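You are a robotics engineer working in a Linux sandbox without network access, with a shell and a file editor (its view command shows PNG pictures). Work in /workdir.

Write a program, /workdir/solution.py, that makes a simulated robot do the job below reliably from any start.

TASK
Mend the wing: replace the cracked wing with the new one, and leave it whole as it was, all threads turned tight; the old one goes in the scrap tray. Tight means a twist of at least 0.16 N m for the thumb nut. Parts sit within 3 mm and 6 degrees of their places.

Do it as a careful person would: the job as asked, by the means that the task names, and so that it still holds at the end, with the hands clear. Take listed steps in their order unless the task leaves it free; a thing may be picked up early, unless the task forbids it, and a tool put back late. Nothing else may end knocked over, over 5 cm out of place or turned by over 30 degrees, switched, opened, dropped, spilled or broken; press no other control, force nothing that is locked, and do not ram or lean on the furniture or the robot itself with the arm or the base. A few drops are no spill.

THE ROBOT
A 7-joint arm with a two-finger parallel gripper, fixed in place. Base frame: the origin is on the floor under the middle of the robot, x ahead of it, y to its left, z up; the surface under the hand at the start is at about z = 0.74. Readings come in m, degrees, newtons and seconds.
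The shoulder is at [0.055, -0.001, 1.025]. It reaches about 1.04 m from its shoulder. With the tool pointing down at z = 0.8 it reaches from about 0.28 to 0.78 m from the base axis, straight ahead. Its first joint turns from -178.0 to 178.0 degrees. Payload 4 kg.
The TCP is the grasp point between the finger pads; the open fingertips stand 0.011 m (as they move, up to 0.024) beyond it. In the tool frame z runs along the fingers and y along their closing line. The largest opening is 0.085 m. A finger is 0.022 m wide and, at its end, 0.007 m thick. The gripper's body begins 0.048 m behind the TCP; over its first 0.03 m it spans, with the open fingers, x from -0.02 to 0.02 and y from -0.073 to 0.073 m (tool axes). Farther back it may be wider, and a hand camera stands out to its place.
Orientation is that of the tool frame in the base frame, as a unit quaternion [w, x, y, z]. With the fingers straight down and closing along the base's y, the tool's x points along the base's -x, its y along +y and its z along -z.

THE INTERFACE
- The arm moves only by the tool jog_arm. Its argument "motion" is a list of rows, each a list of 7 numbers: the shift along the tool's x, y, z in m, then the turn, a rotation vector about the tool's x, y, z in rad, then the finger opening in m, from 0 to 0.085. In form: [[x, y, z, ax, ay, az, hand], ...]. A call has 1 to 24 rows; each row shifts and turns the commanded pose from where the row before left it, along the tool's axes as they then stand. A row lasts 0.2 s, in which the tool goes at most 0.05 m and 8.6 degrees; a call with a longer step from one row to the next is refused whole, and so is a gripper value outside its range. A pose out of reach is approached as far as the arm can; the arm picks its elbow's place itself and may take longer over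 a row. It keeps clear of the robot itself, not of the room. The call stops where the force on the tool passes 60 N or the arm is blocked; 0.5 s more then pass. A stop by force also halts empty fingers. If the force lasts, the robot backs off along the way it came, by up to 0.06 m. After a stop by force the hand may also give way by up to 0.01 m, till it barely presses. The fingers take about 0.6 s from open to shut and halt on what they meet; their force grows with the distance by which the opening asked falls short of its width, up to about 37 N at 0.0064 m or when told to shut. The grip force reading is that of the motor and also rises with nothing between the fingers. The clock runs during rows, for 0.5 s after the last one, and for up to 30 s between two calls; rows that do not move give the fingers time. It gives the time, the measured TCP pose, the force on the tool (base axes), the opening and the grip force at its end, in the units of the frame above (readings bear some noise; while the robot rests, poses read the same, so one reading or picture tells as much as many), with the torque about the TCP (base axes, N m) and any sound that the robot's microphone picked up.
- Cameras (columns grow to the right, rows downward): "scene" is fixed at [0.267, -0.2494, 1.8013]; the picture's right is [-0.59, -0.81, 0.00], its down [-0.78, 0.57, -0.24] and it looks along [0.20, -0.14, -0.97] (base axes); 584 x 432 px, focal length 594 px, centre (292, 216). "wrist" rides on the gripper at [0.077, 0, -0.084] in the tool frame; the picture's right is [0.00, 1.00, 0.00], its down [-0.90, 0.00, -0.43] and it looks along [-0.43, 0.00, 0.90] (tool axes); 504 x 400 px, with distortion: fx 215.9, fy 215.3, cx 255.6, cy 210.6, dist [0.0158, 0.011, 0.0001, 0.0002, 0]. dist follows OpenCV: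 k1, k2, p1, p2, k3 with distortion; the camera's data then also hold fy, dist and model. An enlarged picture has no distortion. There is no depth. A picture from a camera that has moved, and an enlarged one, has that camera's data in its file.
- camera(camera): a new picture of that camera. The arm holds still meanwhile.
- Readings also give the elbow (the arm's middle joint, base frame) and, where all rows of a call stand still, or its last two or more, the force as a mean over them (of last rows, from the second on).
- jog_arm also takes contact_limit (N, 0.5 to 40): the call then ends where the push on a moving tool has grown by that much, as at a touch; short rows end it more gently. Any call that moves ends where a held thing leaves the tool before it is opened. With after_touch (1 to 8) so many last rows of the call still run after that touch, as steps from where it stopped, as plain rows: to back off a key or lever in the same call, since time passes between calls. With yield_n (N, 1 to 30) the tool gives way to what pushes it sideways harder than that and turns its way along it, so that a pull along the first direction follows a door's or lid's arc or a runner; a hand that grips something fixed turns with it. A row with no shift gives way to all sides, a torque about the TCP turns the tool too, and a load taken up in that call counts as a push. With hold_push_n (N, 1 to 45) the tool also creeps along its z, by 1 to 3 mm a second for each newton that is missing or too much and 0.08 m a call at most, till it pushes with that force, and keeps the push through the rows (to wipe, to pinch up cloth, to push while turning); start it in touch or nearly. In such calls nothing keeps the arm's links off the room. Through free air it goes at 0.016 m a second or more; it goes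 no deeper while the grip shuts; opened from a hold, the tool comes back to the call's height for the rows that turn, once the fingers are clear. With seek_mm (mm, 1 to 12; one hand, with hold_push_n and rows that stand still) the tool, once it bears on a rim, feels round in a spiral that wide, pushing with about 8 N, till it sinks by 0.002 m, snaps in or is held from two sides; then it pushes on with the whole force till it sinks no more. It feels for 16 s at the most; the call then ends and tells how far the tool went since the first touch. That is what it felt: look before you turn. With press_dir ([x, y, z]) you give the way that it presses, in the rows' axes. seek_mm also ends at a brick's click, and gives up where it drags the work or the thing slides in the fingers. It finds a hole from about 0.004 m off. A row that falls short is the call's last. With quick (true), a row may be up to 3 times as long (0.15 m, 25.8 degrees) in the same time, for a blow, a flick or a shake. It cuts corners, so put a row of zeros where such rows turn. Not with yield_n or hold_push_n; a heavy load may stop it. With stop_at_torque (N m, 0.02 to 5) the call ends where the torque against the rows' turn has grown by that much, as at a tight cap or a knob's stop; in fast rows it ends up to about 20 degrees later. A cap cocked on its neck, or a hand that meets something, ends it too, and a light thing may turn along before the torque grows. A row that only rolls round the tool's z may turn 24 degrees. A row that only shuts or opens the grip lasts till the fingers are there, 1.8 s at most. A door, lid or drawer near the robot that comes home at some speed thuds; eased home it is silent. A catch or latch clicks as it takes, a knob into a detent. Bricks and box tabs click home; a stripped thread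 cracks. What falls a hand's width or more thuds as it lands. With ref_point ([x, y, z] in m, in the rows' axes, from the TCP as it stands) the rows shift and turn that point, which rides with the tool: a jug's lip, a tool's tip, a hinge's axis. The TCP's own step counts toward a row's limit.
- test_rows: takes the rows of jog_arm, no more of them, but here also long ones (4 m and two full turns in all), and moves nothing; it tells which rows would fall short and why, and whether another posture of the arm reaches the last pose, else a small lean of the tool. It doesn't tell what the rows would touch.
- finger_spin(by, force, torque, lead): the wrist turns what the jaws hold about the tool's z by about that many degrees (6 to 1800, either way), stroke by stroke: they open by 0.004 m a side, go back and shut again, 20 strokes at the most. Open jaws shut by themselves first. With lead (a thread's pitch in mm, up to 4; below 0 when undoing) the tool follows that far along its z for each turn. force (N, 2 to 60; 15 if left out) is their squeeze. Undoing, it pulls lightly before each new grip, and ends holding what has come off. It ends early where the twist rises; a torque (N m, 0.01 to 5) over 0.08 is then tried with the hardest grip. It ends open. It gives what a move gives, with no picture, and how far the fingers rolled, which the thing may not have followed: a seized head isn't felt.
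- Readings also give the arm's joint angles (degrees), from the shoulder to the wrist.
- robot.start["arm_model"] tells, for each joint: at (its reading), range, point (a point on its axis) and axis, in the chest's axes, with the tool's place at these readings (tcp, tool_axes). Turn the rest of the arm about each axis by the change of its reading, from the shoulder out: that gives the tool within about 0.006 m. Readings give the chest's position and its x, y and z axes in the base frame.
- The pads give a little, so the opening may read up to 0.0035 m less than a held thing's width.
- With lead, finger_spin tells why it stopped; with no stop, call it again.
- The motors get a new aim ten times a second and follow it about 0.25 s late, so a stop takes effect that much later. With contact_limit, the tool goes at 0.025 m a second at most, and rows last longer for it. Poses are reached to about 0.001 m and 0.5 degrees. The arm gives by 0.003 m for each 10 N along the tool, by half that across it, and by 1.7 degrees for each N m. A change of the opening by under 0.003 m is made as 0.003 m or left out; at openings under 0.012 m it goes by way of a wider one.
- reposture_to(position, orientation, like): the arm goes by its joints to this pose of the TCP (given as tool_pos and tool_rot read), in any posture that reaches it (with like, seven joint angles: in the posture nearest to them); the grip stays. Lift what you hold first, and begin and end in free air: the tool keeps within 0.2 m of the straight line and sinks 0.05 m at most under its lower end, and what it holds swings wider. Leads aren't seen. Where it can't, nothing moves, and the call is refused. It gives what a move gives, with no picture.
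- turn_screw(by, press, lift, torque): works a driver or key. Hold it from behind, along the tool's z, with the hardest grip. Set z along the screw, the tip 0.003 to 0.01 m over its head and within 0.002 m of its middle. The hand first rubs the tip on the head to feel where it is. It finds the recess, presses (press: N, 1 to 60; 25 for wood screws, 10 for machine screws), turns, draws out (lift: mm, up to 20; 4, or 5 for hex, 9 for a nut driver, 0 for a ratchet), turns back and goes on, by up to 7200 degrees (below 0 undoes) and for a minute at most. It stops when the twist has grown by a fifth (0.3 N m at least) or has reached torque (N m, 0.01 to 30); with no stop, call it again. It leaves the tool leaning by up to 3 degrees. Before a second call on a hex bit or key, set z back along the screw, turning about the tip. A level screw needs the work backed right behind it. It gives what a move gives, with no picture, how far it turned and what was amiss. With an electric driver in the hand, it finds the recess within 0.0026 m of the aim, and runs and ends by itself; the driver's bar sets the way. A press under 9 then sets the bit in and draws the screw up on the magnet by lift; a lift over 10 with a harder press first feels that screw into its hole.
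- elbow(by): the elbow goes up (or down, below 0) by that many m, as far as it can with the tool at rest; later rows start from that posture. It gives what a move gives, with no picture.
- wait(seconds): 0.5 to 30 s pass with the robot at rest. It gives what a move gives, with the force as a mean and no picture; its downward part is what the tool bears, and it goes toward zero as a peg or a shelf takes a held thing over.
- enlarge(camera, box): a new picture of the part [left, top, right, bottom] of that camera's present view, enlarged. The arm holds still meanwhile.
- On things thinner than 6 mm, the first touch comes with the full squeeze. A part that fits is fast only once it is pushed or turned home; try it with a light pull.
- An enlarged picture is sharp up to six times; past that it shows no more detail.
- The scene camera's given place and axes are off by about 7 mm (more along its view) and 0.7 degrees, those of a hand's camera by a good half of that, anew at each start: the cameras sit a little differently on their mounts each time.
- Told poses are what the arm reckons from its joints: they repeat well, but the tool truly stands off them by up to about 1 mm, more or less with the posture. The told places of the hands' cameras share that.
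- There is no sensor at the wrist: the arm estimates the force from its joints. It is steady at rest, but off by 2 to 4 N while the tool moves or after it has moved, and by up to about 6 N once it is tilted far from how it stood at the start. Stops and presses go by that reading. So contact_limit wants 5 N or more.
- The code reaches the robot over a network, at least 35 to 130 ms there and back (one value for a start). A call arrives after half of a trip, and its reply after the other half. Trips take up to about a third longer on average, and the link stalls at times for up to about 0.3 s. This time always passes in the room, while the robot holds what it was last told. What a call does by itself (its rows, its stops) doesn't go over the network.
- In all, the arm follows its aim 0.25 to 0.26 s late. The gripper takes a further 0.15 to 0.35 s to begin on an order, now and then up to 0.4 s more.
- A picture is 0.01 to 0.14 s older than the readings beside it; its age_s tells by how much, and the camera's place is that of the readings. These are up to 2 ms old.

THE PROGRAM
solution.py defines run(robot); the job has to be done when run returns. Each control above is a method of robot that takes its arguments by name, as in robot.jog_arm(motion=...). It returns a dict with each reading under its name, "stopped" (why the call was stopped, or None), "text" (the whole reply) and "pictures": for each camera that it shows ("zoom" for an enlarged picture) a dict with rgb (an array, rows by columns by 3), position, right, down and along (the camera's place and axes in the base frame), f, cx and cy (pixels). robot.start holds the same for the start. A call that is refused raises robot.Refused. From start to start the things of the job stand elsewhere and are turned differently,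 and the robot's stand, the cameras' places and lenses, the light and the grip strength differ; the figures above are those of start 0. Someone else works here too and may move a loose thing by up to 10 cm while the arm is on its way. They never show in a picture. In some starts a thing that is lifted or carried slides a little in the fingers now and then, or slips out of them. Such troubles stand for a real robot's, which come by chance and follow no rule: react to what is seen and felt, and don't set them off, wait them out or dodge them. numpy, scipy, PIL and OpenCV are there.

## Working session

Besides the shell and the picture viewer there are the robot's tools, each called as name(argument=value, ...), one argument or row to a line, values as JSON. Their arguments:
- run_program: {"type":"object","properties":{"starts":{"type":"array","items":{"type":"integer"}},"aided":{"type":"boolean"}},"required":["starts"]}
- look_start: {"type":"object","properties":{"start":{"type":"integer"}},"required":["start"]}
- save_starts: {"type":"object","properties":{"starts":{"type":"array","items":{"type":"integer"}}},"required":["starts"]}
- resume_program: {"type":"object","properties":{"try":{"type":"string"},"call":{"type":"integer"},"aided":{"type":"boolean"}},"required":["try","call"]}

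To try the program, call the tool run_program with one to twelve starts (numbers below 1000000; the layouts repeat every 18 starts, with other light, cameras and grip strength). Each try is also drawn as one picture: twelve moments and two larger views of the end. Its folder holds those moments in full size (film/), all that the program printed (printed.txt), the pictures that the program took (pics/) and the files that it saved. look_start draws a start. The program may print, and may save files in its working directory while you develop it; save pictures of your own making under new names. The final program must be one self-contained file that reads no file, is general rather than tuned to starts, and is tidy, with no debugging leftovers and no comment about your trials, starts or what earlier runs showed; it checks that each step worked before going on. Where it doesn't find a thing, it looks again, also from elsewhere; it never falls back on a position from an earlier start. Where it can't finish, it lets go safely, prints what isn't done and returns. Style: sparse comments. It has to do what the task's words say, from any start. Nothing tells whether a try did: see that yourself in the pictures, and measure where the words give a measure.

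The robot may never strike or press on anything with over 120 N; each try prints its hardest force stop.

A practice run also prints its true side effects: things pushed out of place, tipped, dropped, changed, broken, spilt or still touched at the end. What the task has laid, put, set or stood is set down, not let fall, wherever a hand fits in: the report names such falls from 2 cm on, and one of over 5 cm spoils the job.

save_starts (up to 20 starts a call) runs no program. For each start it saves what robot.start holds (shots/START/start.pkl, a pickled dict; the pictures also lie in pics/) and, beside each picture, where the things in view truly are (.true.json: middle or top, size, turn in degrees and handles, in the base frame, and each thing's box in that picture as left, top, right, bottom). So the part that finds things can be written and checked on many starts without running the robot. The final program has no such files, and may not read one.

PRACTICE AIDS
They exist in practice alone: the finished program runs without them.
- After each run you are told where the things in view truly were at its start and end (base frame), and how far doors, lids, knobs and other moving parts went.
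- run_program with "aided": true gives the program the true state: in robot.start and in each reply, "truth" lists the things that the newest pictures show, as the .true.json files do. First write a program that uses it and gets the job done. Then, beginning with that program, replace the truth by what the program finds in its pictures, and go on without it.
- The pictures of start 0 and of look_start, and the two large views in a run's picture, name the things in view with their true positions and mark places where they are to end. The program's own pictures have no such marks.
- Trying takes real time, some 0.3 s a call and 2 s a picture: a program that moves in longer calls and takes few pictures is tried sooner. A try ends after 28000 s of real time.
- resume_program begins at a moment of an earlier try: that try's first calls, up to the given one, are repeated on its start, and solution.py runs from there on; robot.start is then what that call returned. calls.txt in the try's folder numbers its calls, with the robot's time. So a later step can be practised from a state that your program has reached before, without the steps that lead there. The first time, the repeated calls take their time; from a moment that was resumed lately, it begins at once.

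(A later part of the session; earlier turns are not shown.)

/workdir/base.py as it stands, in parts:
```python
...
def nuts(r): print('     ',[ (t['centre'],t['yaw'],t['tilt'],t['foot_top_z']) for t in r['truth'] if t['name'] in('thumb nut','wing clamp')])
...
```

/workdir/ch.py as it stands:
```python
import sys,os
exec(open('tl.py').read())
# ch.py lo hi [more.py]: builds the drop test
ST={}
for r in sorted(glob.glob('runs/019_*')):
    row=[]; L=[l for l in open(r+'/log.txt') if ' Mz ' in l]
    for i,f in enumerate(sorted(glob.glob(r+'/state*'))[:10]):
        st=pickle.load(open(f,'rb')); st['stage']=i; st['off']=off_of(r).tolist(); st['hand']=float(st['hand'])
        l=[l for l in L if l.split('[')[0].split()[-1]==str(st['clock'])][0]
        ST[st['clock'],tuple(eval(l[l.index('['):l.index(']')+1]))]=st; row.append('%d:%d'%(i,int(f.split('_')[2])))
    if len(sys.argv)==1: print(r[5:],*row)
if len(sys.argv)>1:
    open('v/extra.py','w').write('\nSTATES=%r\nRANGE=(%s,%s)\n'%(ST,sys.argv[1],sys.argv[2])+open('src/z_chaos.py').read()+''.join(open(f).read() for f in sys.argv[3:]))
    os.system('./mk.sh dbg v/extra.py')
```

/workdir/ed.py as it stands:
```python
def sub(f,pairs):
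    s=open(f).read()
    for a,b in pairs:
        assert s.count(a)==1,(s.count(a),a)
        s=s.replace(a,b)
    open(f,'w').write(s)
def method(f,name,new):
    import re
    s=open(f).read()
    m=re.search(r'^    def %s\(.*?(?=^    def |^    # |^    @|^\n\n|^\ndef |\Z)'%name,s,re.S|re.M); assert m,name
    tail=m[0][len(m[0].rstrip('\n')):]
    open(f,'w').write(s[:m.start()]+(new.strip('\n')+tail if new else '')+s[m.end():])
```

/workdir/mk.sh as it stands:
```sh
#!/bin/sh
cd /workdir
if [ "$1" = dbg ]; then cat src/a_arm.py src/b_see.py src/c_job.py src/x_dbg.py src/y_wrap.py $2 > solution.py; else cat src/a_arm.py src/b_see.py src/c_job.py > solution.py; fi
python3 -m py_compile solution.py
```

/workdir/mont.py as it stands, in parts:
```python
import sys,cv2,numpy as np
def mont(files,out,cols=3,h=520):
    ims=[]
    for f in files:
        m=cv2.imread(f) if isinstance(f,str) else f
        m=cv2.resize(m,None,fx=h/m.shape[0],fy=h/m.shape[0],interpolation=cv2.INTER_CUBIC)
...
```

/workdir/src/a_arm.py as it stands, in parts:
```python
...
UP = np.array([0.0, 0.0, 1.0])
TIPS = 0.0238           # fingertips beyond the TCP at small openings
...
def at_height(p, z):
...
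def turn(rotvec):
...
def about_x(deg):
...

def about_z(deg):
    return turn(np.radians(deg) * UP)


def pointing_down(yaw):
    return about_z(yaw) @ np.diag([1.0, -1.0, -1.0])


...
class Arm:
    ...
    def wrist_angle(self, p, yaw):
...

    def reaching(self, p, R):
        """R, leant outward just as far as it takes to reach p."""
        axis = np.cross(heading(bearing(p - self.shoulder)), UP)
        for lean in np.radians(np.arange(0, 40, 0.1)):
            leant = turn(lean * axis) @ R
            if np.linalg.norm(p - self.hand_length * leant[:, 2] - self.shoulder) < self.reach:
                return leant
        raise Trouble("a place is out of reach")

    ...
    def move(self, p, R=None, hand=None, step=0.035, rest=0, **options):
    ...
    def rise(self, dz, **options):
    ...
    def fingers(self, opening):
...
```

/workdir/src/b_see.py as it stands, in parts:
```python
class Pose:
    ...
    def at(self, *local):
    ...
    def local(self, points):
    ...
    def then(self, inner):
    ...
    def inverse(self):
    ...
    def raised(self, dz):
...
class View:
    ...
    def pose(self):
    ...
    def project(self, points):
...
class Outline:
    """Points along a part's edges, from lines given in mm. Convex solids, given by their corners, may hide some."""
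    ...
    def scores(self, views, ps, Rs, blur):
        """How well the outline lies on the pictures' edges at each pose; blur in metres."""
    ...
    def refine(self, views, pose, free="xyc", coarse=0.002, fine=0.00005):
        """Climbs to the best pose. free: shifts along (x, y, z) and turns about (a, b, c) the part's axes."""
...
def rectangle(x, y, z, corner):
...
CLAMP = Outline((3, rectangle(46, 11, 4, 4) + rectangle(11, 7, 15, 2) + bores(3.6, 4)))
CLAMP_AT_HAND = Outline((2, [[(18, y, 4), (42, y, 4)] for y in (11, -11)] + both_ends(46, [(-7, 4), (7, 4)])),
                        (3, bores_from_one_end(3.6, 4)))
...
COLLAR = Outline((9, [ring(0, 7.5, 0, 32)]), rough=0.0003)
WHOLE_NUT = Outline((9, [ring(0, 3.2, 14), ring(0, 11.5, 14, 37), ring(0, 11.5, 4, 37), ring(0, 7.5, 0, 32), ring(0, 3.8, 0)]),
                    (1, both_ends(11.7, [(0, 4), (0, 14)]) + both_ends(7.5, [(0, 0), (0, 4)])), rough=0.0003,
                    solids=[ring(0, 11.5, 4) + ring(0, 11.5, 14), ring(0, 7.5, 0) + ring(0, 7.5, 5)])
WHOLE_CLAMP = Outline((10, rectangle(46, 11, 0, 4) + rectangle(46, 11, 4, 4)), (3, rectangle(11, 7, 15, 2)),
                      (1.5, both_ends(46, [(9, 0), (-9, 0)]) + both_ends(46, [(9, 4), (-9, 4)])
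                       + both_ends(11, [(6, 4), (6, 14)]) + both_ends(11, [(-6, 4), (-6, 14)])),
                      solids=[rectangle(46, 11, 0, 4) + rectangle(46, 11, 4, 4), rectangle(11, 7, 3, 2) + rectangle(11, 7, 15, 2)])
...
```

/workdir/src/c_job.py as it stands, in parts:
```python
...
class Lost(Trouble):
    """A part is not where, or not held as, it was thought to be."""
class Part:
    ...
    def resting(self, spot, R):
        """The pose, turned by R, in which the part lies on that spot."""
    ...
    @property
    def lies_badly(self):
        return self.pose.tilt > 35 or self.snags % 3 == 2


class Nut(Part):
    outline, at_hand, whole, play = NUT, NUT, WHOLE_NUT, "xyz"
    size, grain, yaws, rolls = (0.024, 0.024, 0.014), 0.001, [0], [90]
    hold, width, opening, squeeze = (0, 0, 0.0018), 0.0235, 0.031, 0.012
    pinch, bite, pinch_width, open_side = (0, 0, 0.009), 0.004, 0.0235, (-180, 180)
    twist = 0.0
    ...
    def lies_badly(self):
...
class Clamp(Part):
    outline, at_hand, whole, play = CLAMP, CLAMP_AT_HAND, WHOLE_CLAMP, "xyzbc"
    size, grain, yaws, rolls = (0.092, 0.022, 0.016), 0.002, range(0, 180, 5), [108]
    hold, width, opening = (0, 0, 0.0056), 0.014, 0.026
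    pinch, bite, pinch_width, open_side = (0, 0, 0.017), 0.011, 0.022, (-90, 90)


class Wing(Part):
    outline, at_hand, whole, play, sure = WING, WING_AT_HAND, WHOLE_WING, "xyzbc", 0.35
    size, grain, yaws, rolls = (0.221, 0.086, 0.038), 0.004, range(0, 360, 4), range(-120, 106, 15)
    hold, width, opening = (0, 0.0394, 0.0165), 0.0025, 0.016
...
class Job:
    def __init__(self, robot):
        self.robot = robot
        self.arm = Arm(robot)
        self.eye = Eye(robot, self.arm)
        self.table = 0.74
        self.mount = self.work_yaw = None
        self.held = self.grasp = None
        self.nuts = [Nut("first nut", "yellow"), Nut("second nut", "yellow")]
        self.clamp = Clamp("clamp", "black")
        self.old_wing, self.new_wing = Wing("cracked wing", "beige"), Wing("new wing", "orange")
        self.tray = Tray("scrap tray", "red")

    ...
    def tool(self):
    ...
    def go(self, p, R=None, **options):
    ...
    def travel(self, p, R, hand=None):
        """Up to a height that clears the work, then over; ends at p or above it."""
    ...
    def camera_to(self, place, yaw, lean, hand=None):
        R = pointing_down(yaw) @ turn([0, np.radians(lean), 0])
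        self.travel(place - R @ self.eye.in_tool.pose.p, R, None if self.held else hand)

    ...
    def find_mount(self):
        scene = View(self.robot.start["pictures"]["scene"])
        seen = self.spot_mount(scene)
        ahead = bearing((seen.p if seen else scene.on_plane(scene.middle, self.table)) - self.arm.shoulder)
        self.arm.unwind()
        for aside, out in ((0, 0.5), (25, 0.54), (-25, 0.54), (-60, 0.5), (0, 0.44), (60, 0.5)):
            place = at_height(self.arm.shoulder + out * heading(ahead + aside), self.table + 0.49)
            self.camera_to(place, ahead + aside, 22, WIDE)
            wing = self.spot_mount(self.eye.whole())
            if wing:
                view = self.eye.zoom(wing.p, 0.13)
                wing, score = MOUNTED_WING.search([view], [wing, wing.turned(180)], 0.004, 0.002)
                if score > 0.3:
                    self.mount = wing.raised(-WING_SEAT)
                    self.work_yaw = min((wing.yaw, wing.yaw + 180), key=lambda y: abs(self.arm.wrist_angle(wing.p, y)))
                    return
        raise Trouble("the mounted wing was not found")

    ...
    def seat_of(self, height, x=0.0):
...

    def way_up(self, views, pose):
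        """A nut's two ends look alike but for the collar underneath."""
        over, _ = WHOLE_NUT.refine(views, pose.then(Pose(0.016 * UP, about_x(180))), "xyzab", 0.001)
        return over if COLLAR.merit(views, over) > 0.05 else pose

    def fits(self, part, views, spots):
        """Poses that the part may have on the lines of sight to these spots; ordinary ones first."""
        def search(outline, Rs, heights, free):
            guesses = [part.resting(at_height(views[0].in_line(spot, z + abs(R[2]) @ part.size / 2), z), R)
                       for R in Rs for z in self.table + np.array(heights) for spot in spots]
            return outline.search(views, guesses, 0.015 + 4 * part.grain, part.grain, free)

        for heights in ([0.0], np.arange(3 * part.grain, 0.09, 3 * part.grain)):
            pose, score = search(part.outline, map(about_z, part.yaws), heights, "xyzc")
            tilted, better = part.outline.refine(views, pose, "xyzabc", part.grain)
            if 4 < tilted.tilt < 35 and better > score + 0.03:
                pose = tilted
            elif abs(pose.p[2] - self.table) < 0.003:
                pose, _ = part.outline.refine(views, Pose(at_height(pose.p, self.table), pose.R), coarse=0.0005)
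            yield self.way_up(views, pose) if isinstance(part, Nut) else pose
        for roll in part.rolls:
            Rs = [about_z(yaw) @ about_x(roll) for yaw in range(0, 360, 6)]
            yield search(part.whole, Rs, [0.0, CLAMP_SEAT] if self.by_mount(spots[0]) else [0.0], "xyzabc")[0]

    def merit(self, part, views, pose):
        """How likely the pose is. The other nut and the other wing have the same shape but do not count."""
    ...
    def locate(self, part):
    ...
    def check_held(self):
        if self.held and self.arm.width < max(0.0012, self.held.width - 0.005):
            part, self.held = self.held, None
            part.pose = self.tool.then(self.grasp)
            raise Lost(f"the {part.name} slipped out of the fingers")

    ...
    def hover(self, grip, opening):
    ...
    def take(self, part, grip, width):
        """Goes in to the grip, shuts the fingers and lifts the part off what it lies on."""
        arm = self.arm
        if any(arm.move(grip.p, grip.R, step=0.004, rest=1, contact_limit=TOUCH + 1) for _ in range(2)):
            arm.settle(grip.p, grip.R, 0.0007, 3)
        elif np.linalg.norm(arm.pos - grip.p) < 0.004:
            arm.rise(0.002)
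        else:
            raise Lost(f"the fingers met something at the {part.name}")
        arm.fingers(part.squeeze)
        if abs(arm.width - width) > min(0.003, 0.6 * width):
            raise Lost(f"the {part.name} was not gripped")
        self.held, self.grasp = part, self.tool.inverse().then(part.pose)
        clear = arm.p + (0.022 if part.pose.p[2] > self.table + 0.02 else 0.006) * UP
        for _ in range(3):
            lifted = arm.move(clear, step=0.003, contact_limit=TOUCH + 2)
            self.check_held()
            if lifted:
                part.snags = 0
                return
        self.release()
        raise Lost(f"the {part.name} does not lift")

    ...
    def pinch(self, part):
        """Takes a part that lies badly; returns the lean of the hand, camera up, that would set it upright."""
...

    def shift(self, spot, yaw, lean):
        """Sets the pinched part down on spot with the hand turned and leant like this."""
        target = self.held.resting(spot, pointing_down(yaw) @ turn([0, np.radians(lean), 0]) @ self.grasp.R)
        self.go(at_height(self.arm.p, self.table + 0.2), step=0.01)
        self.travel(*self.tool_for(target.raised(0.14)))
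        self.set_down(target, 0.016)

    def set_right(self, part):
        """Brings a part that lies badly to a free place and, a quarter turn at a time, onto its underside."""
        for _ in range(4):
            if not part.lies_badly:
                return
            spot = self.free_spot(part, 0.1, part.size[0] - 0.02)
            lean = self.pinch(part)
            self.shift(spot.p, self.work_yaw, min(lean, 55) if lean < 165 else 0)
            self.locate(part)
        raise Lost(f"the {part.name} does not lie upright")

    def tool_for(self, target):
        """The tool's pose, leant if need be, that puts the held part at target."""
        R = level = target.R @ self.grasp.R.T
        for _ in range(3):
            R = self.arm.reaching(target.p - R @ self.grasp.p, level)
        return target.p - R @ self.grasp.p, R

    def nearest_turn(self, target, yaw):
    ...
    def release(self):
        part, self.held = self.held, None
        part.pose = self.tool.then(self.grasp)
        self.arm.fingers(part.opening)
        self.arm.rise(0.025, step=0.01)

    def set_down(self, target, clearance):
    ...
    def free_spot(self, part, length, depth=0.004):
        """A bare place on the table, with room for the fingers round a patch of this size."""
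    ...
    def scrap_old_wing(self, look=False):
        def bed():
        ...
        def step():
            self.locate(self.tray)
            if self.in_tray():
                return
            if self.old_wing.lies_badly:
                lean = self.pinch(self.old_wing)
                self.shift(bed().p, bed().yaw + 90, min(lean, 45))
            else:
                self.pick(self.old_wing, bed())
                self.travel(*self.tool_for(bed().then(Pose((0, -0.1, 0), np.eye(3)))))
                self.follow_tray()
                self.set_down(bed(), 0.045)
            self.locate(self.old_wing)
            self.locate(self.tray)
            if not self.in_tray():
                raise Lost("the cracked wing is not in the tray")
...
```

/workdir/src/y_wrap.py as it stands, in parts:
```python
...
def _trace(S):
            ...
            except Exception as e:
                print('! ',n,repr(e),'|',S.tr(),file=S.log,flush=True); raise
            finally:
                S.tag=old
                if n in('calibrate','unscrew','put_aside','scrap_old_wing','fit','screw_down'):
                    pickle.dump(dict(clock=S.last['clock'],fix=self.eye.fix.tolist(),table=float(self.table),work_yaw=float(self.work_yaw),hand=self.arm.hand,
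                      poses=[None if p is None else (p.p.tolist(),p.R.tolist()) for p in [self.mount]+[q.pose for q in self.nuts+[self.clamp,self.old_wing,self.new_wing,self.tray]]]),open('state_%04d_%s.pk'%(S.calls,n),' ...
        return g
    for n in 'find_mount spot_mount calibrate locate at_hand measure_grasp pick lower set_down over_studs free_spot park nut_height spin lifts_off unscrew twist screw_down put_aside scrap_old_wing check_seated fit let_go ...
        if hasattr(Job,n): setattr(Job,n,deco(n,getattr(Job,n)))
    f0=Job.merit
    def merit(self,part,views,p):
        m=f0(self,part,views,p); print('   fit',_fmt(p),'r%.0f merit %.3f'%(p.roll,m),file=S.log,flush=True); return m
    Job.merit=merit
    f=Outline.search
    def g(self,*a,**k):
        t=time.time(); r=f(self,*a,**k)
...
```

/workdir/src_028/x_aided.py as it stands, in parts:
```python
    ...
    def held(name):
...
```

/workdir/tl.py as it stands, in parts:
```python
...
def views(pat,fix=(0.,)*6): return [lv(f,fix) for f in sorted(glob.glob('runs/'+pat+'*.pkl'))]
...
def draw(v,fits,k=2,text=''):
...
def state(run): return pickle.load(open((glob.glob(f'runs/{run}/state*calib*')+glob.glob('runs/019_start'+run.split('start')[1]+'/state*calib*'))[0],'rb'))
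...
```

```bash
cd /workdir && grep -n "pinch\|take\|locate" runs/048_start22/log.txt | cut -c1-260 | head -40; ls runs/048_start22/ | head -80
```

```text
1:>  locate (clamp)
2:locate 568.9 [0.1074, -0.2917, 0.9189] y0.1 l7.9 F [1.4, 0.1, 0.2] Mz -0.01 w 0.016 0.1 J-100,9,-12,124,-8,46,94   | new w[0.3, -0.576, 0.829] y180.0 t0 wing [0.18, -0.332, 0.748] y-180.0 t0 thumb[0.3, -0.327, 0.747] y-1.0 t0 thumb[0.301, -0.407, 0.747] y105
3:   PIC p001_locate_w
4:   PIC p002_locate_z
5:locate 570.9 [0.1075, -0.4142, 0.9191] y-0.0 l7.9 F [0.9, -0.2, 0.0] Mz -0.04 w 0.016 0.1 J-99,23,-13,104,-4,53,89   | new w[0.3, -0.576, 0.829] y180.0 t0 wing [0.18, -0.332, 0.748] y-180.0 t0 thumb[0.3, -0.327, 0.747] y-1.0 t0 thumb[0.301, -0.407, 0.747] y1
6:   PIC p003_locate_z
9:<  locate None P([0.1801, -0.3325, 0.7403] y-179.7 t0.0) | new w[0.3, -0.576, 0.829] y180.0 t0 wing [0.18, -0.332, 0.748] y-180.0 t0 thumb[0.3, -0.327, 0.747] y-1.0 t0 thumb[0.301, -0.407, 0.747] y105.0 t0 crack[0.001, -0.489, 0.763] y179.0 t0
18:>  take (clamp,P([0.1804, -0.3324, 0.7697] y0.2 t180.0),0.0140)
19:take 581.5 [0.1797, -0.3329, 0.7712] y0.2 l0.2 F [0.5, -0.3, 0.9] Mz -0.07 w 0.0259 0.0 J-75,35,-6,124,10,22,61   | new w[0.3, -0.576, 0.829] y180.0 t0 wing [0.18, -0.332, 0.748] y-180.0 t0 thumb[0.3, -0.327, 0.747] y-1.0 t0 thumb[0.301, -0.407, 0.747] y105
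20:take 582.8 [0.1799, -0.3328, 0.7691] y0.2 l0.3 F [0.3, -0.3, 1.1] Mz -0.08 w 0.0259 0.1 J-75,35,-6,124,10,21,61   | new w[0.3, -0.576, 0.829] y180.0 t0 wing [0.18, -0.332, 0.748] y-180.0 t0 thumb[0.3, -0.327, 0.747] y-1.0 t0 thumb[0.301, -0.407, 0.747] y105
21:take 584.2 [0.18, -0.3328, 0.7693] y0.2 l0.5 F [0.5, -0.9, 1.5] Mz 0.04 w 0.0141 31.7 J-74,35,-6,124,10,22,61   | new w[0.3, -0.576, 0.829] y180.0 t0 wing [0.18, -0.333, 0.748] y-180.0 t1 thumb[0.3, -0.327, 0.747] y-1.0 t0 thumb[0.301, -0.407, 0.747] y105.0
22:take 585.4 [0.1795, -0.3323, 0.7748] y0.1 l0.5 F [0.6, -0.6, 0.1] Mz -0.03 w 0.0141 31.7 J-74,34,-6,124,10,22,61   | new w[0.3, -0.576, 0.829] y180.0 t0 wing [0.18, -0.332, 0.754] y-180.0 t1 thumb[0.3, -0.327, 0.747] y-1.0 t0 thumb[0.301, -0.407, 0.747] y10
23:<  take None  | new w[0.3, -0.576, 0.829] y180.0 t0 wing [0.18, -0.332, 0.754] y-180.0 t1 thumb[0.3, -0.327, 0.747] y-1.0 t0 thumb[0.301, -0.407, 0.747] y105.0 t0 crack[0.001, -0.489, 0.763] y179.0 t0
29:>  locate (clamp)
30:locate 598.8 [0.2297, -0.5196, 0.9192] y0.2 l7.5 F [0.7, -0.3, 0.6] Mz 0.01 w 0.0179 0.0 J-84,38,-14,78,1,62,73   | new w[0.3, -0.576, 0.829] y180.0 t0 wing [0.283, -0.465, 0.749] y-174.0 t108 thumb[0.3, -0.327, 0.747] y-1.0 t0 thumb[0.301, -0.407, 0.747] y
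31:   PIC p005_locate_w
32:   PIC p006_locate_z
33:locate 600.9 [0.2293, -0.411, 0.9196] y0.1 l7.5 F [-0.1, -1.4, -0.4] Mz -0.05 w 0.0179 0.1 J-85,26,-17,100,0,52,70   | new w[0.3, -0.576, 0.829] y180.0 t0 wing [0.283, -0.465, 0.749] y-174.0 t108 thumb[0.3, -0.327, 0.747] y-1.0 t0 thumb[0.301, -0.407, 0.747
34:   PIC p007_locate_z
45:locate 638.7 [0.2101, -0.4241, 0.919] y0.0 l7.7 F [0.6, -0.6, 1.0] Mz 0.16 w 0.0851 0.1 J-86,26,-15,99,-1,53,74   | new w[0.3, -0.576, 0.829] y180.0 t0 wing [0.283, -0.465, 0.749] y-174.0 t108 thumb[0.3, -0.327, 0.747] y-1.0 t0 thumb[0.301, -0.407, 0.747] y
46:   PIC p009_locate_w
47:   PIC p010_locate_z
48:locate 640.8 [0.2099, -0.3156, 0.9197] y-0.1 l7.6 F [0.8, -0.7, 1.0] Mz -0.09 w 0.0851 0.0 J-85,14,-16,117,-4,46,72   | new w[0.3, -0.576, 0.829] y180.0 t0 wing [0.283, -0.465, 0.749] y-174.0 t108 thumb[0.3, -0.327, 0.747] y-1.0 t0 thumb[0.301, -0.407, 0.74
49:   PIC p011_locate_z
56:<  locate None P([0.2826, -0.4578, 0.7501] y5.9 t107.1) | new w[0.3, -0.576, 0.829] y180.0 t0 wing [0.283, -0.465, 0.749] y-174.0 t108 thumb[0.3, -0.327, 0.747] y-1.0 t0 thumb[0.301, -0.407, 0.747] y105.0 t0 crack[0.001, -0.489, 0.763] y179.0 t0
65:>  pinch (clamp)
66:pinch 662.3 [0.2856, -0.4846, 0.8904] y-84.3 l17.1 F [-0.4, -0.8, -0.3] Mz 0.01 w 0.0304 0.0 J-72,51,-9,59,2,87,-20   | new w[0.3, -0.576, 0.829] y180.0 t0 wing [0.283, -0.465, 0.749] y-174.0 t108 thumb[0.3, -0.327, 0.747] y-1.0 t0 thumb[0.301, -0.407, 0.74
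67:pinch 667.7 [0.2856, -0.4835, 0.785] y-84.0 l17.0 F [-0.9, 4.4, 7.7] Mz 0.19 w 0.0307 0.6 J-72,58,-8,65,2,74,-18   | new w[0.3, -0.576, 0.829] y180.0 t0 wing [0.283, -0.465, 0.749] y-174.0 t108 thumb[0.3, -0.327, 0.747] y-1.0 t0 thumb[0.301, -0.407, 0.747] 
68:>  take (clamp,P([0.2848, -0.4791, 0.7619] y-84.1 t162.9),0.0220)
69:take 668.8 [0.2851, -0.4829, 0.7831] y-83.8 l17.4 F [-1.2, 1.9, 0.2] Mz -0.02 w 0.0304 0.0 J-71,58,-8,64,2,74,-18 stopped in row 2: the force on the tool changed by as much as was asked; the commanded pose now lies on the row's line, as far along as the too
70:take 670.0 [0.2848, -0.4829, 0.7831] y-83.8 l17.3 F [0.3, 1.7, 0.7] Mz 0.15 w 0.0304 0.3 J-71,58,-8,64,2,74,-18 stopped in row 3: the force on the tool changed by as much as was asked; the commanded pose now lies on the row's line, as far along as the tool 
71:!  take Lost('the fingers met something at the clamp') | new w[0.3, -0.576, 0.829] y180.0 t0 wing [0.283, -0.465, 0.749] y-174.0 t108 thumb[0.3, -0.327, 0.747] y-1.0 t0 thumb[0.301, -0.407, 0.747] y105.0 t0 crack[0.001, -0.489, 0.763] y179.0 t0
72:!  pinch Lost('the fingers met something at the clamp') | new w[0.3, -0.576, 0.829] y180.0 t0 wing [0.283, -0.465, 0.749] y-174.0 t108 thumb[0.3, -0.327, 0.747] y-1.0 t0 thumb[0.301, -0.407, 0.747] y105.0 t0 crack[0.001, -0.489, 0.763] y179.0 t0
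78:>  locate (clamp)
79:locate 677.0 [0.2112, -0.4185, 0.9183] y-0.3 l7.7 F [0.9, -1.6, 0.9] Mz -0.17 w 0.0384 0.0 J-100,29,-35,100,12,53,61   | new w[0.3, -0.576, 0.829] y180.0 t0 wing [0.283, -0.465, 0.749] y-174.0 t108 thumb[0.3, -0.327, 0.747] y-1.0 t0 thumb[0.301, -0.407, 0.7
81:locate 678.2 [0.2115, -0.4186, 0.9184] y-0.3 l7.8 F [0.7, -1.1, 1.1] Mz -0.17 w 0.0384 0.2 J-93,27,-25,100,5,52,67  {'out of reach, approached as far as the arm can': 'row 1'} | new w[0.3, -0.576, 0.829] y180.0 t0 wing [0.283, -0.465, 0.749] y-174.0 t108 th
82:   PIC p013_locate_w
83:   PIC p014_locate_z
84:locate 680.2 [0.2124, -0.3097, 0.9178] y-0.3 l7.8 F [0.2, -1.2, 1.3] Mz -0.13 w 0.0384 0.0 J-93,15,-28,118,-0,45,66   | new w[0.3, -0.576, 0.829] y180.0 t0 wing [0.283, -0.465, 0.749] y-174.0 t108 thumb[0.3, -0.327, 0.747] y-1.0 t0 thumb[0.301, -0.407, 0.74
85:   PIC p015_locate_z
calls.txt
film
film.png
log.txt
p001_locate_w.pkl
p002_locate_z.pkl
p003_locate_z.pkl
p004_at_hand_z.pkl
p005_locate_w.pkl
p006_locate_z.pkl
p007_locate_z.pkl
p008_survey_w.pkl
p009_locate_w.pkl
p010_locate_z.pkl
p011_locate_z.pkl
p012_survey_w.pkl
p013_locate_w.pkl
p014_locate_z.pkl
p015_locate_z.pkl
p016_survey_w.pkl
p017_locate_w.pkl
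p018_locate_z.pkl
p019_locate_z.pkl
p020_survey_w.pkl
p021_locate_w.pkl
p022_locate_z.pkl
p023_locate_z.pkl
p024_survey_w.pkl
p025_locate_w.pkl
p026_locate_z.pkl
p027_locate_z.pkl
p028_survey_w.pkl
p029_locate_w.pkl
p030_locate_z.pkl
p031_locate_z.pkl
p032_survey_w.pkl
p033_locate_w.pkl
p034_locate_z.pkl
p035_locate_z.pkl
p036_survey_w.pkl
p037_locate_w.pkl
p038_locate_z.pkl
p039_locate_z.pkl
p040_survey_w.pkl
p041_locate_w.pkl
p042_locate_z.pkl
p043_locate_z.pkl
p044_survey_w.pkl
p045_survey_w.pkl
pics
printed.txt
solution.py
state_0149_put_aside.pk
```

View /workdir/runs/048_start22/film.png

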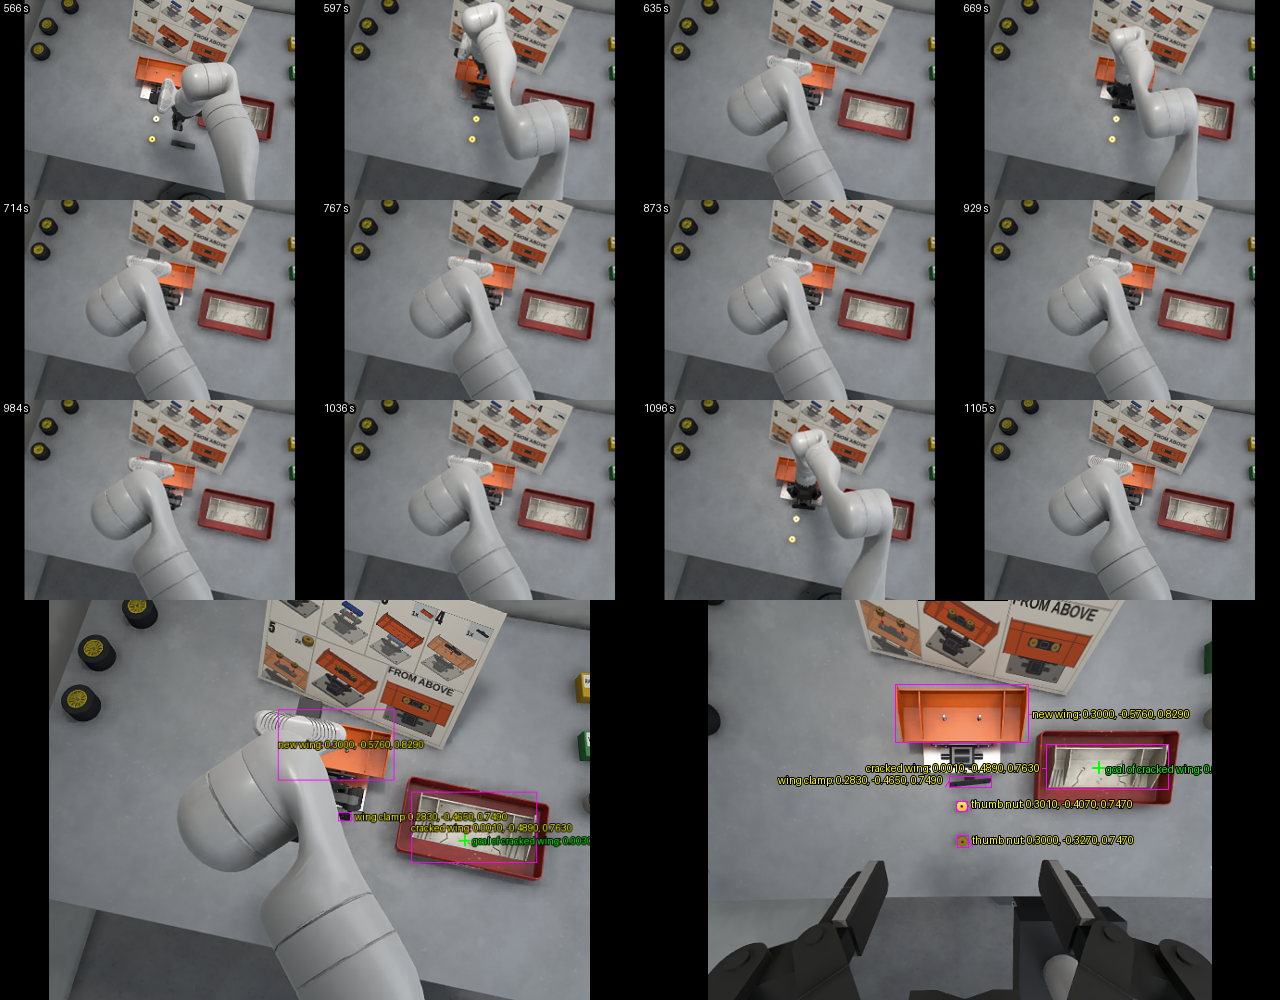

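```bash
cd /workdir && cat > e1.py <<'E'
from ed import *
sub('src/c_job.py',[
("        self.held = self.grasp = None\n","        self.held = self.grasp = self.gripped = None\n"),
("max(0.0012, self.held.width - 0.005)","max(0.0012, self.gripped - 0.005)"),
("        self.held, self.grasp = part, self.tool.inverse().then(part.pose)\n","        self.held, self.grasp, self.gripped = part, self.tool.inverse().then(part.pose), width\n"),
("    def shift(self, spot, yaw, lean):",'''    def nip(self, clamp):
        """Takes the clamp, where it lies on its side, by an end of its plate; that cannot set it upright."""
        point = clamp.pose.at(0.034 * (-1) ** (clamp.snags // 2), 0, 0.002)
        clamp.snags += 1
        grip = Pose(point + (TIPS - 0.003) * UP, pointing_down(self.arm.easier(point, clamp.pose.yaw)))
        self.hover(grip, 0.018)
        self.take(clamp, grip, 0.004)
        return 0

    def shift(self, spot, yaw, lean):'''),
("            lean = self.pinch(part)\n            self.shift(spot.p","            hemmed_in = part is self.clamp and part.snags % 2 and 70 < part.pose.tilt < 120\n            lean = self.nip(part) if hemmed_in else self.pinch(part)\n            self.shift(spot.p"),
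("min((wing.yaw, wing.yaw + 180), key=lambda y: abs(self.arm.wrist_angle(wing.p, y)))","self.arm.easier(wing.p, wing.yaw)"),
])
sub('src/a_arm.py',[("    def reaching(self, p, R):",'''    def easier(self, p, yaw):
        """yaw or its opposite, whichever winds the wrist less at p."""
        return min((yaw, yaw + 180), key=lambda either: abs(self.wrist_angle(p, either)))

    def reaching(self, p, R):''')])
E
python3 e1.py; sed -i 's/ pinch shift / pinch nip shift /' src/y_wrap.py; ./mk.sh && python3 names.py; head -30 runs/048_start22/calls.txt | tail -5; grep -n "wait" runs/048_start22/calls.txt | tail -3
cat > v/m3.py <<'E'

_S0=STAGE
def STAGE(job,stage):
    part={6:job.new_wing,7:job.clamp,8:job.nuts[0]}[stage]; part.pose=job.seat_of(0.1); job.arm.hand=0.03
    _S0(job,stage)
E
```

```text
26 44.7 s elbow
27 44.8 s camera
28 46.7 s jog_arm
29 49.7 s jog_arm
30 50.7 s jog_arm
291:291 566.7 s wait
308:308 597.2 s wait
```

```bash
cd /workdir && cat > v/m3.py <<'E'

STATES={k:v for k,v in STATES.items() if abs(k[0]-566)<1.5}
_S0=STAGE
def STAGE(job,stage):
    part={6:job.new_wing,7:job.clamp,8:job.nuts[0]}[stage]; part.pose=job.seat_of(0.1); job.arm.hand=0.018
    _S0(job,stage)
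E
python3 ch.py 900 1000 v/m2.py v/m3.py
```

```text
(no output)
```

resume_program(
  try="048_start22",
  call=308,
  aided=true,
)

```text
start 22: the program ran to its end; ended at 1534 s after 373 calls; force stops 0; side effects: none; picture: runs/049_start22/film.png
truly, at the start (base frame, m): new wing middle [0.512, -0.494, 0.759], turned 96.0 degrees; wing clamp middle [0.3, -0.575, 0.82], turned -180.0 degrees; thumb nut middle [0.332, -0.575, 0.823], turned -180.0 degrees; thumb nut middle [0.268, -0.575, 0.823], turned -180.0 degrees; cracked wing middle [0.3, -0.576, 0.829], turned -180.0 degrees; scrap top [0.003, -0.487, 0.744], turned 179.0 degrees; scrap tray middle [0.003, -0.487, 0.758], turned 179.0 degrees; wing leaflet middle [0.265, -0.78, 0.873], turned 168.0 degrees
truly, at the end (base frame, m): new wing middle [0.3, -0.576, 0.829], turned 180.0 degrees; wing clamp middle [0.281, -0.424, 0.748], turned -116.0 degrees; thumb nut middle [0.301, -0.325, 0.747], turned -11.0 degrees; thumb nut middle [0.349, -0.39, 0.747], turned 97.0 degrees; cracked wing middle [0.001, -0.489, 0.763], turned 179.0 degrees; scrap top [0.003, -0.487, 0.744], turned 179.0 degrees
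Trying again: the arm was stopped on its way.
DROP [-0.022, -0.01, 0.122] [([-0.067, -0.12, 0.008], 0)]
DROP [-0.001, -0.044, 0.122] [([0.014, -0.218, 0.008], 0)]
DROP [-0.029, -0.019, 0.121] [([-0.031, -0.033, 0.08], 0)]
DROP [-0.009, -0.004, 0.12] [([0.009, -0.146, 0.008], 180)]
Trying again: the clamp was not gripped.
Trying again: the clamp was not gripped.
Trying again: the clamp was not gripped.
Trying again: the clamp was not gripped.
Trying again: the clamp was not gripped.
Trying again: the clamp was not gripped.
Trying again: the clamp was not gripped.
Trying again: the clamp was not gripped.
Trying again: the clamp was not gripped.
FAILED stage 7 the clamp keeps going astray
[[([0.019, -0.151, 0.008], 64, 180)]]
```

```bash
cd /workdir && cat tl.py; grep -n "fit P\|PIC.*locate_z\|<  locate" runs/049_start22/log.txt | cut -d'|' -f1 | tail -75 | head -50
```

```text
import pickle,glob,time,sys
exec(open('/workdir/src/a_arm.py').read()); exec(open('/workdir/src/b_see.py').read())
from mont import mont
np.set_printoptions(suppress=True,precision=4,linewidth=170)
CAM_R=np.array([[0,-0.903,-0.43],[1,0,0],[0,-0.43,0.903]]); OFF=np.array([0.077,0,-0.0849])@CAM_R
import functools
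@functools.cache
def off_of(d):
    if not glob.glob(d+'/state*calibrate*'): d='runs/019_start'+d.split('start')[1]
    import json
    J=json.load(open(d+'/pics/000_wrist.json')); J['rgb']=None; n=int(d.split('start')[1])
    P=pickle.load(open(sorted(glob.glob(d+'/p*_[wz].pkl'))[0],'rb'))
    return OFF+(np.array(P['position'])-P['reading']['tool_pos']-View(P).told_axes@OFF)@View(J).told_axes
def lv(f,fix=(0.,)*6):
    P=pickle.load(open(f,'rb')); v=View(P,None,fix)
    if not f.endswith('_s.pkl') and P['position'][2]<1.35: v.told_place=np.array(P['reading']['tool_pos'])+v.told_axes@off_of(f.rsplit('/',1)[0])
    else: v.fix=np.zeros(6)
    v.P=P; v.name=f[5:-4]; return v
def views(pat,fix=(0.,)*6): return [lv(f,fix) for f in sorted(glob.glob('runs/'+pat+'*.pkl'))]
def truth(v,name): return [t for t in v.P['truth'] if t['name']==name]
def draw(v,fits,k=2,text=''):
    im=cv2.resize(v.rgb[:,:,::-1],None,fx=k,fy=k,interpolation=cv2.INTER_CUBIC)
    for o,p in fits:
        for u in v.project(o.points@p.R.T+p.p): cv2.circle(im,tuple(np.int32(np.clip(((u+.5)*k-.5)*16,-1e6,1e6))),20,(0,255,0),-1,cv2.LINE_AA,4)
    cv2.putText(im,getattr(v,'name','')+' '+text,(3,14*k),0,0.45*k,(255,255,0),k)
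    return im
def calib(run,verbose=False):
    fix=np.zeros(6); vs=views(run+'/*cal_z',fix)
    N=np.array([t['centre'] for t in truth(vs[2],'thumb nut')])-0.007*UP; N0=N.copy()
    for rad in (0.01,0.002):
        obs=[]
        for v in vs:
            for j in range(2):
                p,s=NUT.search([v],[Pose(N[j],np.eye(3))],rad,0.0008,'xy'); p,s=NUT.refine([v],p,'xy',0.0001,0.00002); obs.append((v,j,v.project(p.at(0,0,0.014)),s))
        def res(x):
            fix[:]=x[6:]; X=x[:6].reshape(2,3)+0.014*UP
            return np.concatenate([(v.project(X[j])-uv)/v.scale(X[j])*1e4 for v,j,uv,s in obs]+[x[6:9]/0.005,x[9:]/0.01])
        s=least_squares(res,np.r_[N.ravel(),fix],x_scale=0.001,loss='soft_l1'); res(s.x); N=s.x[:6].reshape(2,3)
        if verbose: print(run,(N-N0).ravel()*1000,np.linalg.norm(N[0]-N[1])*1000,fix*1000,'rms mm',s.fun[:-6].std()/10,'\n  sc',np.round([o[3] for o in obs],2),'\n  res',s.fun[:-6].round(1),'\n  sd',np.sqrt(np.diag(np.linalg.inv(s.jac.T@s.jac)))*1000)
    return fix,N
def state(run): return pickle.load(open((glob.glob(f'runs/{run}/state*calib*')+glob.glob('runs/019_start'+run.split('start')[1]+'/state*calib*'))[0],'rb'))
import json
def pv(run,n,fix=(0.,)*6):
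    f=glob.glob('runs/%s/pics/%03d_[wz]*.png'%(run,n))[0]; J=json.load(open(f[:-4]+'.json')); J['rgb']=cv2.imread(f)[:,:,::-1].copy()
    v=View(J,None,fix); v.name=run+' %d'%n; return v
242:   fit P([0.4643, -0.3451, 0.7403] y-0.4 t0.0) r0 merit 0.280
243:<  locate None P([0.4643, -0.3451, 0.7403] y-0.4 t0.0) 
268:   PIC p036_locate_z
270:   PIC p037_locate_z
272:   fit P([0.2825, -0.5419, 0.7351] y-0.7 t0.0) r0 merit 0.000
274:   fit P([0.3233, -0.5243, 0.795] y178.7 t22.7) r-23 merit -0.150
276:   fit P([0.3137, -0.537, 0.7512] y-171.0 t98.6) r99 merit 0.084
285:   PIC p040_locate_z
287:   PIC p041_locate_z
289:   fit P([0.2854, -0.3576, 0.7403] y116.5 t0.0) r0 merit 0.349
290:<  locate None P([0.2854, -0.3576, 0.7403] y116.5 t0.0) 
336:   PIC p046_locate_z
338:   PIC p047_locate_z
340:   fit P([0.4677, -0.4205, 0.7403] y-0.7 t0.0) r0 merit 0.360
341:<  locate None P([0.4677, -0.4205, 0.7403] y-0.7 t0.0) 
363:   PIC p050_locate_z
365:   PIC p051_locate_z
367:   fit P([0.2619, -0.4928, 0.7507] y179.7 t13.8) r14 merit -0.148
369:   fit P([0.3309, -0.5423, 0.8123] y60.1 t0.0) r0 merit 0.429
370:<  locate None P([0.3309, -0.5423, 0.8123] y60.1 t0.0) 
411:   PIC p056_locate_z
413:   PIC p057_locate_z
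415:   fit P([0.4683, -0.4177, 0.7403] y0.1 t0.0) r0 merit 0.343
416:<  locate None P([0.4683, -0.4177, 0.7403] y0.1 t0.0) 
438:   PIC p060_locate_z
440:   PIC p061_locate_z
442:   fit P([0.3154, -0.496, 0.7335] y3.1 t0.0) r0 merit 0.000
444:   fit P([0.302, -0.5234, 0.7662] y0.1 t0.0) r0 merit -0.253
446:   fit P([0.311, -0.5365, 0.7569] y180.0 t90.6) r91 merit 0.112
453:   PIC p064_locate_z
455:   PIC p065_locate_z
457:   fit P([-0.1169, -0.4835, 0.7403] y90.1 t0.0) r0 merit -0.162
459:   fit P([-0.1216, -0.4857, 0.7904] y90.2 t24.8) r15 merit -0.100
461:   fit P([-0.1174, -0.534, 0.7487] y178.5 t106.4) r106 merit -0.131
470:   PIC p068_locate_z
472:   PIC p069_locate_z
474:   fit P([0.2856, -0.5458, 0.7318] y-1.5 t0.0) r0 merit 0.000
476:   fit P([0.2999, -0.5313, 0.783] y0.5 t0.0) r0 merit -0.172
478:   fit P([0.2612, -0.5274, 0.7543] y159.9 t110.3) r110 merit 0.037
481:   PIC p071_locate_z
483:   PIC p072_locate_z
485:   fit P([0.29, -0.4288, 0.7513] y66.1 t11.3) r11 merit 0.316
486:<  locate None P([0.29, -0.4288, 0.7513] y66.1 t11.3) 
516:   PIC p076_locate_z
518:   PIC p077_locate_z
520:   fit P([0.2808, -0.4243, 0.7522] y63.8 t0.0) r0 merit 0.307
521:<  locate None P([0.2808, -0.4243, 0.7522] y63.8 t0.0) 
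547:   PIC p081_locate_z
549:   PIC p082_locate_z
551:   fit P([0.2808, -0.4242, 0.7519] y63.4 t0.0) r0 merit 0.309
```

```bash
cd /workdir && cat > t9.py <<'E'
exec(open('tl.py').read())
fix=np.array(state('049_start22')['fix'])
KNOB=Outline((2,rectangle(11,7,15,2)))
ims=[]
for a,b,p,y in [(40,41,[0.2854,-0.3576,0.7403],116.5),(46,47,[0.4677,-0.4205,0.7403],-0.7),(50,51,[0.3309,-0.5423,0.8123],60.1),(71,72,[0.29,-0.4288,0.7513],66.1),(76,77,[0.2808,-0.4243,0.7522],63.8),(81,82,[0.2808,-0.4242,0.7519],63.4)]:
    vs=[views('049_start22/p%03d'%n,fix)[0] for n in (a,b)]
    P,s=CLAMP.refine(vs,Pose(p,about_z(y)),'xyzc')
    O,s2=WHOLE_CLAMP.refine(vs,P.then(Pose(0.004*UP,about_x(180))),'xyzc',0.001)
    print(a,P.p,s,CLAMP.merit(vs,P),'knob',KNOB.merit(vs,P),KNOB.scores(vs,P.p[None],P.R[None],0),'over',O.p,WHOLE_CLAMP.merit(vs,O),WHOLE_CLAMP.merit(vs,P))
    for v in vs:
        u=v.project(P.p).astype(int); im=draw(v,[],1); ims.append(cv2.resize(cv2.copyMakeBorder(im,150,150,150,150,0)[u[1]+40:u[1]+260,u[0]+40:u[0]+260],(300,300)))
cv2.imwrite('v/a.png',np.vstack([np.hstack(ims[i:i+4]) for i in (0,4,8)]))
E
python3 t9.py
```

```text
40 [ 0.2855 -0.3577  0.7387] 0.6570811829269965 0.33654412734106964 knob 0.1937591852449253 [0.5678] over [ 0.2851 -0.3573  0.7425] 0.21674343142050628 0.15233837043616777
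46 [ 0.4677 -0.4205  0.7402] 0.6610750388287296 0.360419626286995 knob 0.3820843457846662 [0.6801] over [ 0.4678 -0.4199  0.7431] 0.1874048023890052 0.2448076491098519
50 [ 0.3309 -0.5423  0.8123] 0.7095535036877041 0.42864917398381575 knob 0.3928127706451121 [0.732] over [ 0.3312 -0.5422  0.816 ] 0.2073881727065135 0.21878960515584453
71 [ 0.2906 -0.4292  0.7501] 0.6005492281106979 0.27081958144437057 knob -0.3040770633944403 [-0.0155] over [ 0.2909 -0.4286  0.7545] 0.18715655448202623 0.05174407148078756
76 [ 0.2808 -0.4243  0.7523] 0.5955448362970863 0.30844415540532166 knob -0.2728632708200307 [0.0099] over [ 0.2809 -0.4236  0.7549] 0.18070194421584973 0.0760203851357104
81 [ 0.2809 -0.4242  0.7518] 0.6153499841939587 0.3084144816923894 knob -0.2695168505094875 [0.0135] over [ 0.2809 -0.4243  0.7559] 0.19621319566303572 0.09324450050821029
```

View /workdir/v/a.png

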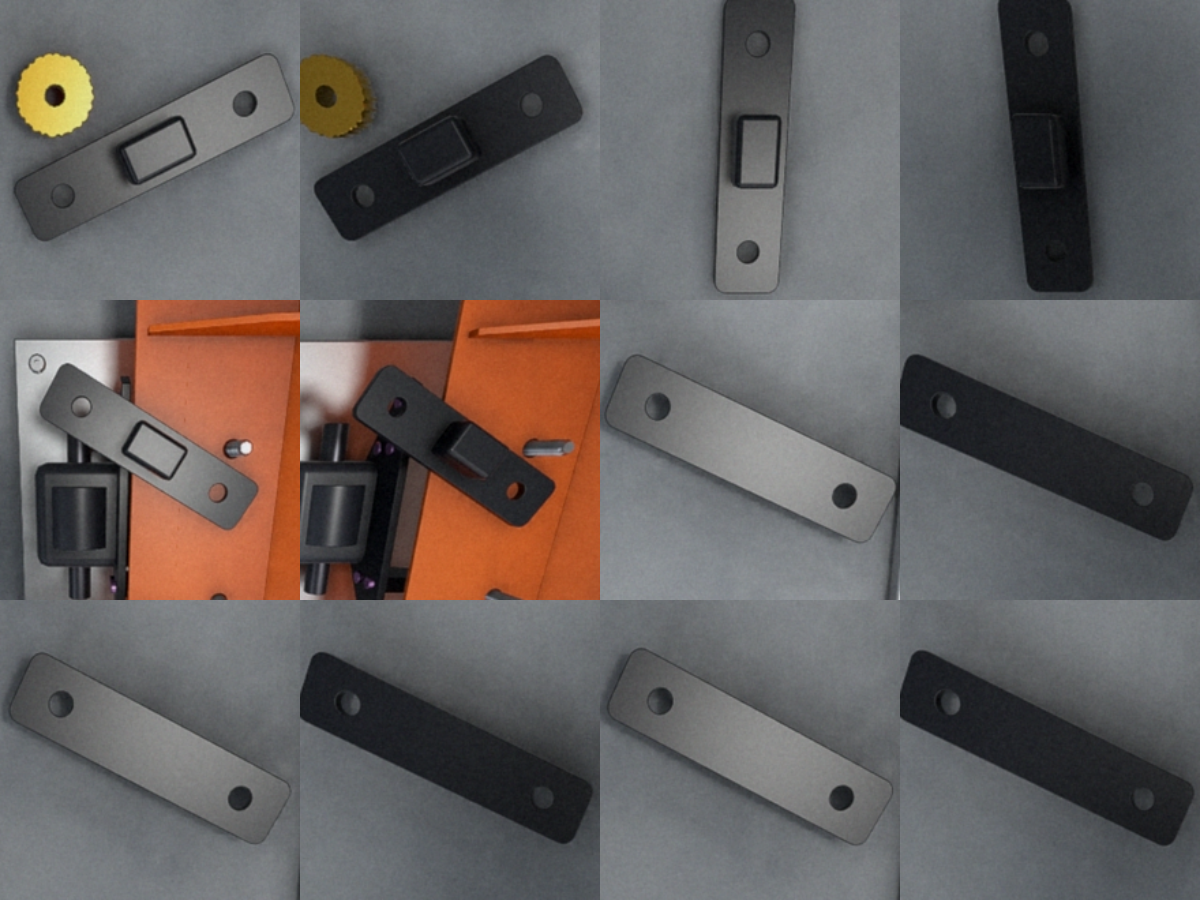

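```bash
cd /workdir && cat > e1.py <<'E'
from ed import *
sub('src/b_see.py',[("CLAMP_AT_HAND = ","KNOB = Outline((2, rectangle(11, 7, 15, 2)))\nCLAMP_AT_HAND = ")])
sub('src/c_job.py',[
('''    def way_up(self, views, pose):
        """A nut's two ends look alike but for the collar underneath."""
        over, _ = WHOLE_NUT.refine(views, pose.then(Pose(0.016 * UP, about_x(180))), "xyzab", 0.001)
        return over if COLLAR.merit(views, over) > 0.05 else pose

''',''),
("            yield self.way_up(views, pose) if isinstance(part, Nut) else pose\n","            yield part.way_up(views, pose)\n"),
('''        return self.pose.tilt > 35 or self.snags % 3 == 2
''','''        return self.pose.tilt > 35 or self.snags % 3 == 2

    def way_up(self, views, pose):
        return pose
'''),
('''    def lies_badly(self):
        return self.pose.tilt > 35

''','''    def lies_badly(self):
        return self.pose.tilt > 35

    def way_up(self, views, pose):
        """The two ends look alike but for the collar underneath."""
        over, _ = WHOLE_NUT.refine(views, pose.then(Pose(0.016 * UP, about_x(180))), "xyzab", 0.001)
        return over if COLLAR.merit(views, over) > 0.05 else pose

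'''),
('''0.011, 0.022, (-90, 90)
''','''0.011, 0.022, (-90, 90)

    def way_up(self, views, pose):
        bare = CLAMP.merit(views, pose) > 0.1 and KNOB.merit(views, pose) < -0.17
        return pose.then(Pose(0.004 * UP, about_x(180))) if bare else pose
'''),
('''def pointing_down(yaw):''','') if 0 else ("self.shift(bed().p, bed().yaw + 90, min(lean, 45))","self.shift(bed().p, pointing_down(bed().yaw + 90) @ about_y(min(lean, 45)))"),
("R = pointing_down(yaw) @ turn([0, np.radians(lean), 0])\n","R = pointing_down(yaw) @ about_y(lean)\n"),
])
sub('src/a_arm.py',[("def about_z(deg):","def about_y(deg):\n    return turn([0, np.radians(deg), 0])\n\n\ndef about_z(deg):")])
method('src/c_job.py','nip','''    def nip(self, clamp, x, width):
        """Takes the overturned clamp from above by its plate."""
        point = clamp.pose.at(x, 0, 0.002)
        clamp.snags += 1
        grip = Pose(point + (TIPS - 0.003) * UP, pointing_down(self.arm.easier(point, clamp.pose.yaw)))
        self.hover(grip, width + 0.012)
        self.take(clamp, grip, width)
''')
method('src/c_job.py','shift','''    def shift(self, spot, R):
        """Sets the held part down on spot with the hand turned to R."""
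        target = self.held.resting(spot, R @ self.grasp.R)
        self.go(at_height(self.arm.p, self.table + 0.2), step=0.01)
        self.travel(*self.tool_for(target.raised(0.14)))
        self.set_down(target, 0.016)
''')
method('src/c_job.py','set_right','''    def set_right(self, part):
        """Brings a part that lies badly to a free place and, a quarter turn at a time, onto its underside."""
        for _ in range(4):
            if not part.lies_badly:
                return
            spot, R = self.free_spot(part, 0.1, part.size[0] - 0.02).p, pointing_down(self.work_yaw)
            if part is self.clamp and part.pose.tilt > 140:
                self.nip(part, 0.0, 0.022)
                self.shift(spot + 0.006 * UP, R @ about_x(45))
            elif part is self.clamp and part.pose.tilt > 70 and part.snags % 2:
                self.nip(part, 0.034 * (-1) ** (part.snags // 2), 0.004)
                self.shift(spot, R)
            else:
                lean = self.pinch(part)
                self.shift(spot, R @ about_y(min(lean, 55) if lean < 165 else 0))
            self.locate(part)
        raise Lost(f"the {part.name} does not lie upright")
''')
sub('src/c_job.py',[("""        self.arm.fingers(part.opening)
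        self.arm.rise(0.025, step=0.01)""","""        self.arm.fingers(max(part.opening, self.gripped + 0.007))
        self.arm.move(self.arm.p - 0.025 * self.arm.R[:, 2], step=0.01)""")])
E
python3 e1.py; ./mk.sh && python3 names.py; grep -n "wait" runs/049_start22/calls.txt | tail -1
python3 - <<'E'
exec(open('/workdir/tl.py').read())
print(pointing_down(0)@about_x(45))
E
```

```text
527:527 1169.8 s wait
[[ 1.      0.      0.    ]
 [ 0.     -0.7071  0.7071]
 [ 0.     -0.7071 -0.7071]]
```

```bash
cd /workdir && cat > e1.py <<'E'
from ed import *
sub('src/c_job.py',[("self.shift(spot + 0.006 * UP, R @ about_x(45))","outward = np.copysign(45, self.mount.local(spot)[0])\n                self.shift(spot + 0.006 * UP, pointing_down(self.mount.yaw + 90) @ about_x(outward))")])
E
python3 e1.py; python3 ch.py 900 1000 v/m2.py v/m3.py
```

```text
(no output)
```

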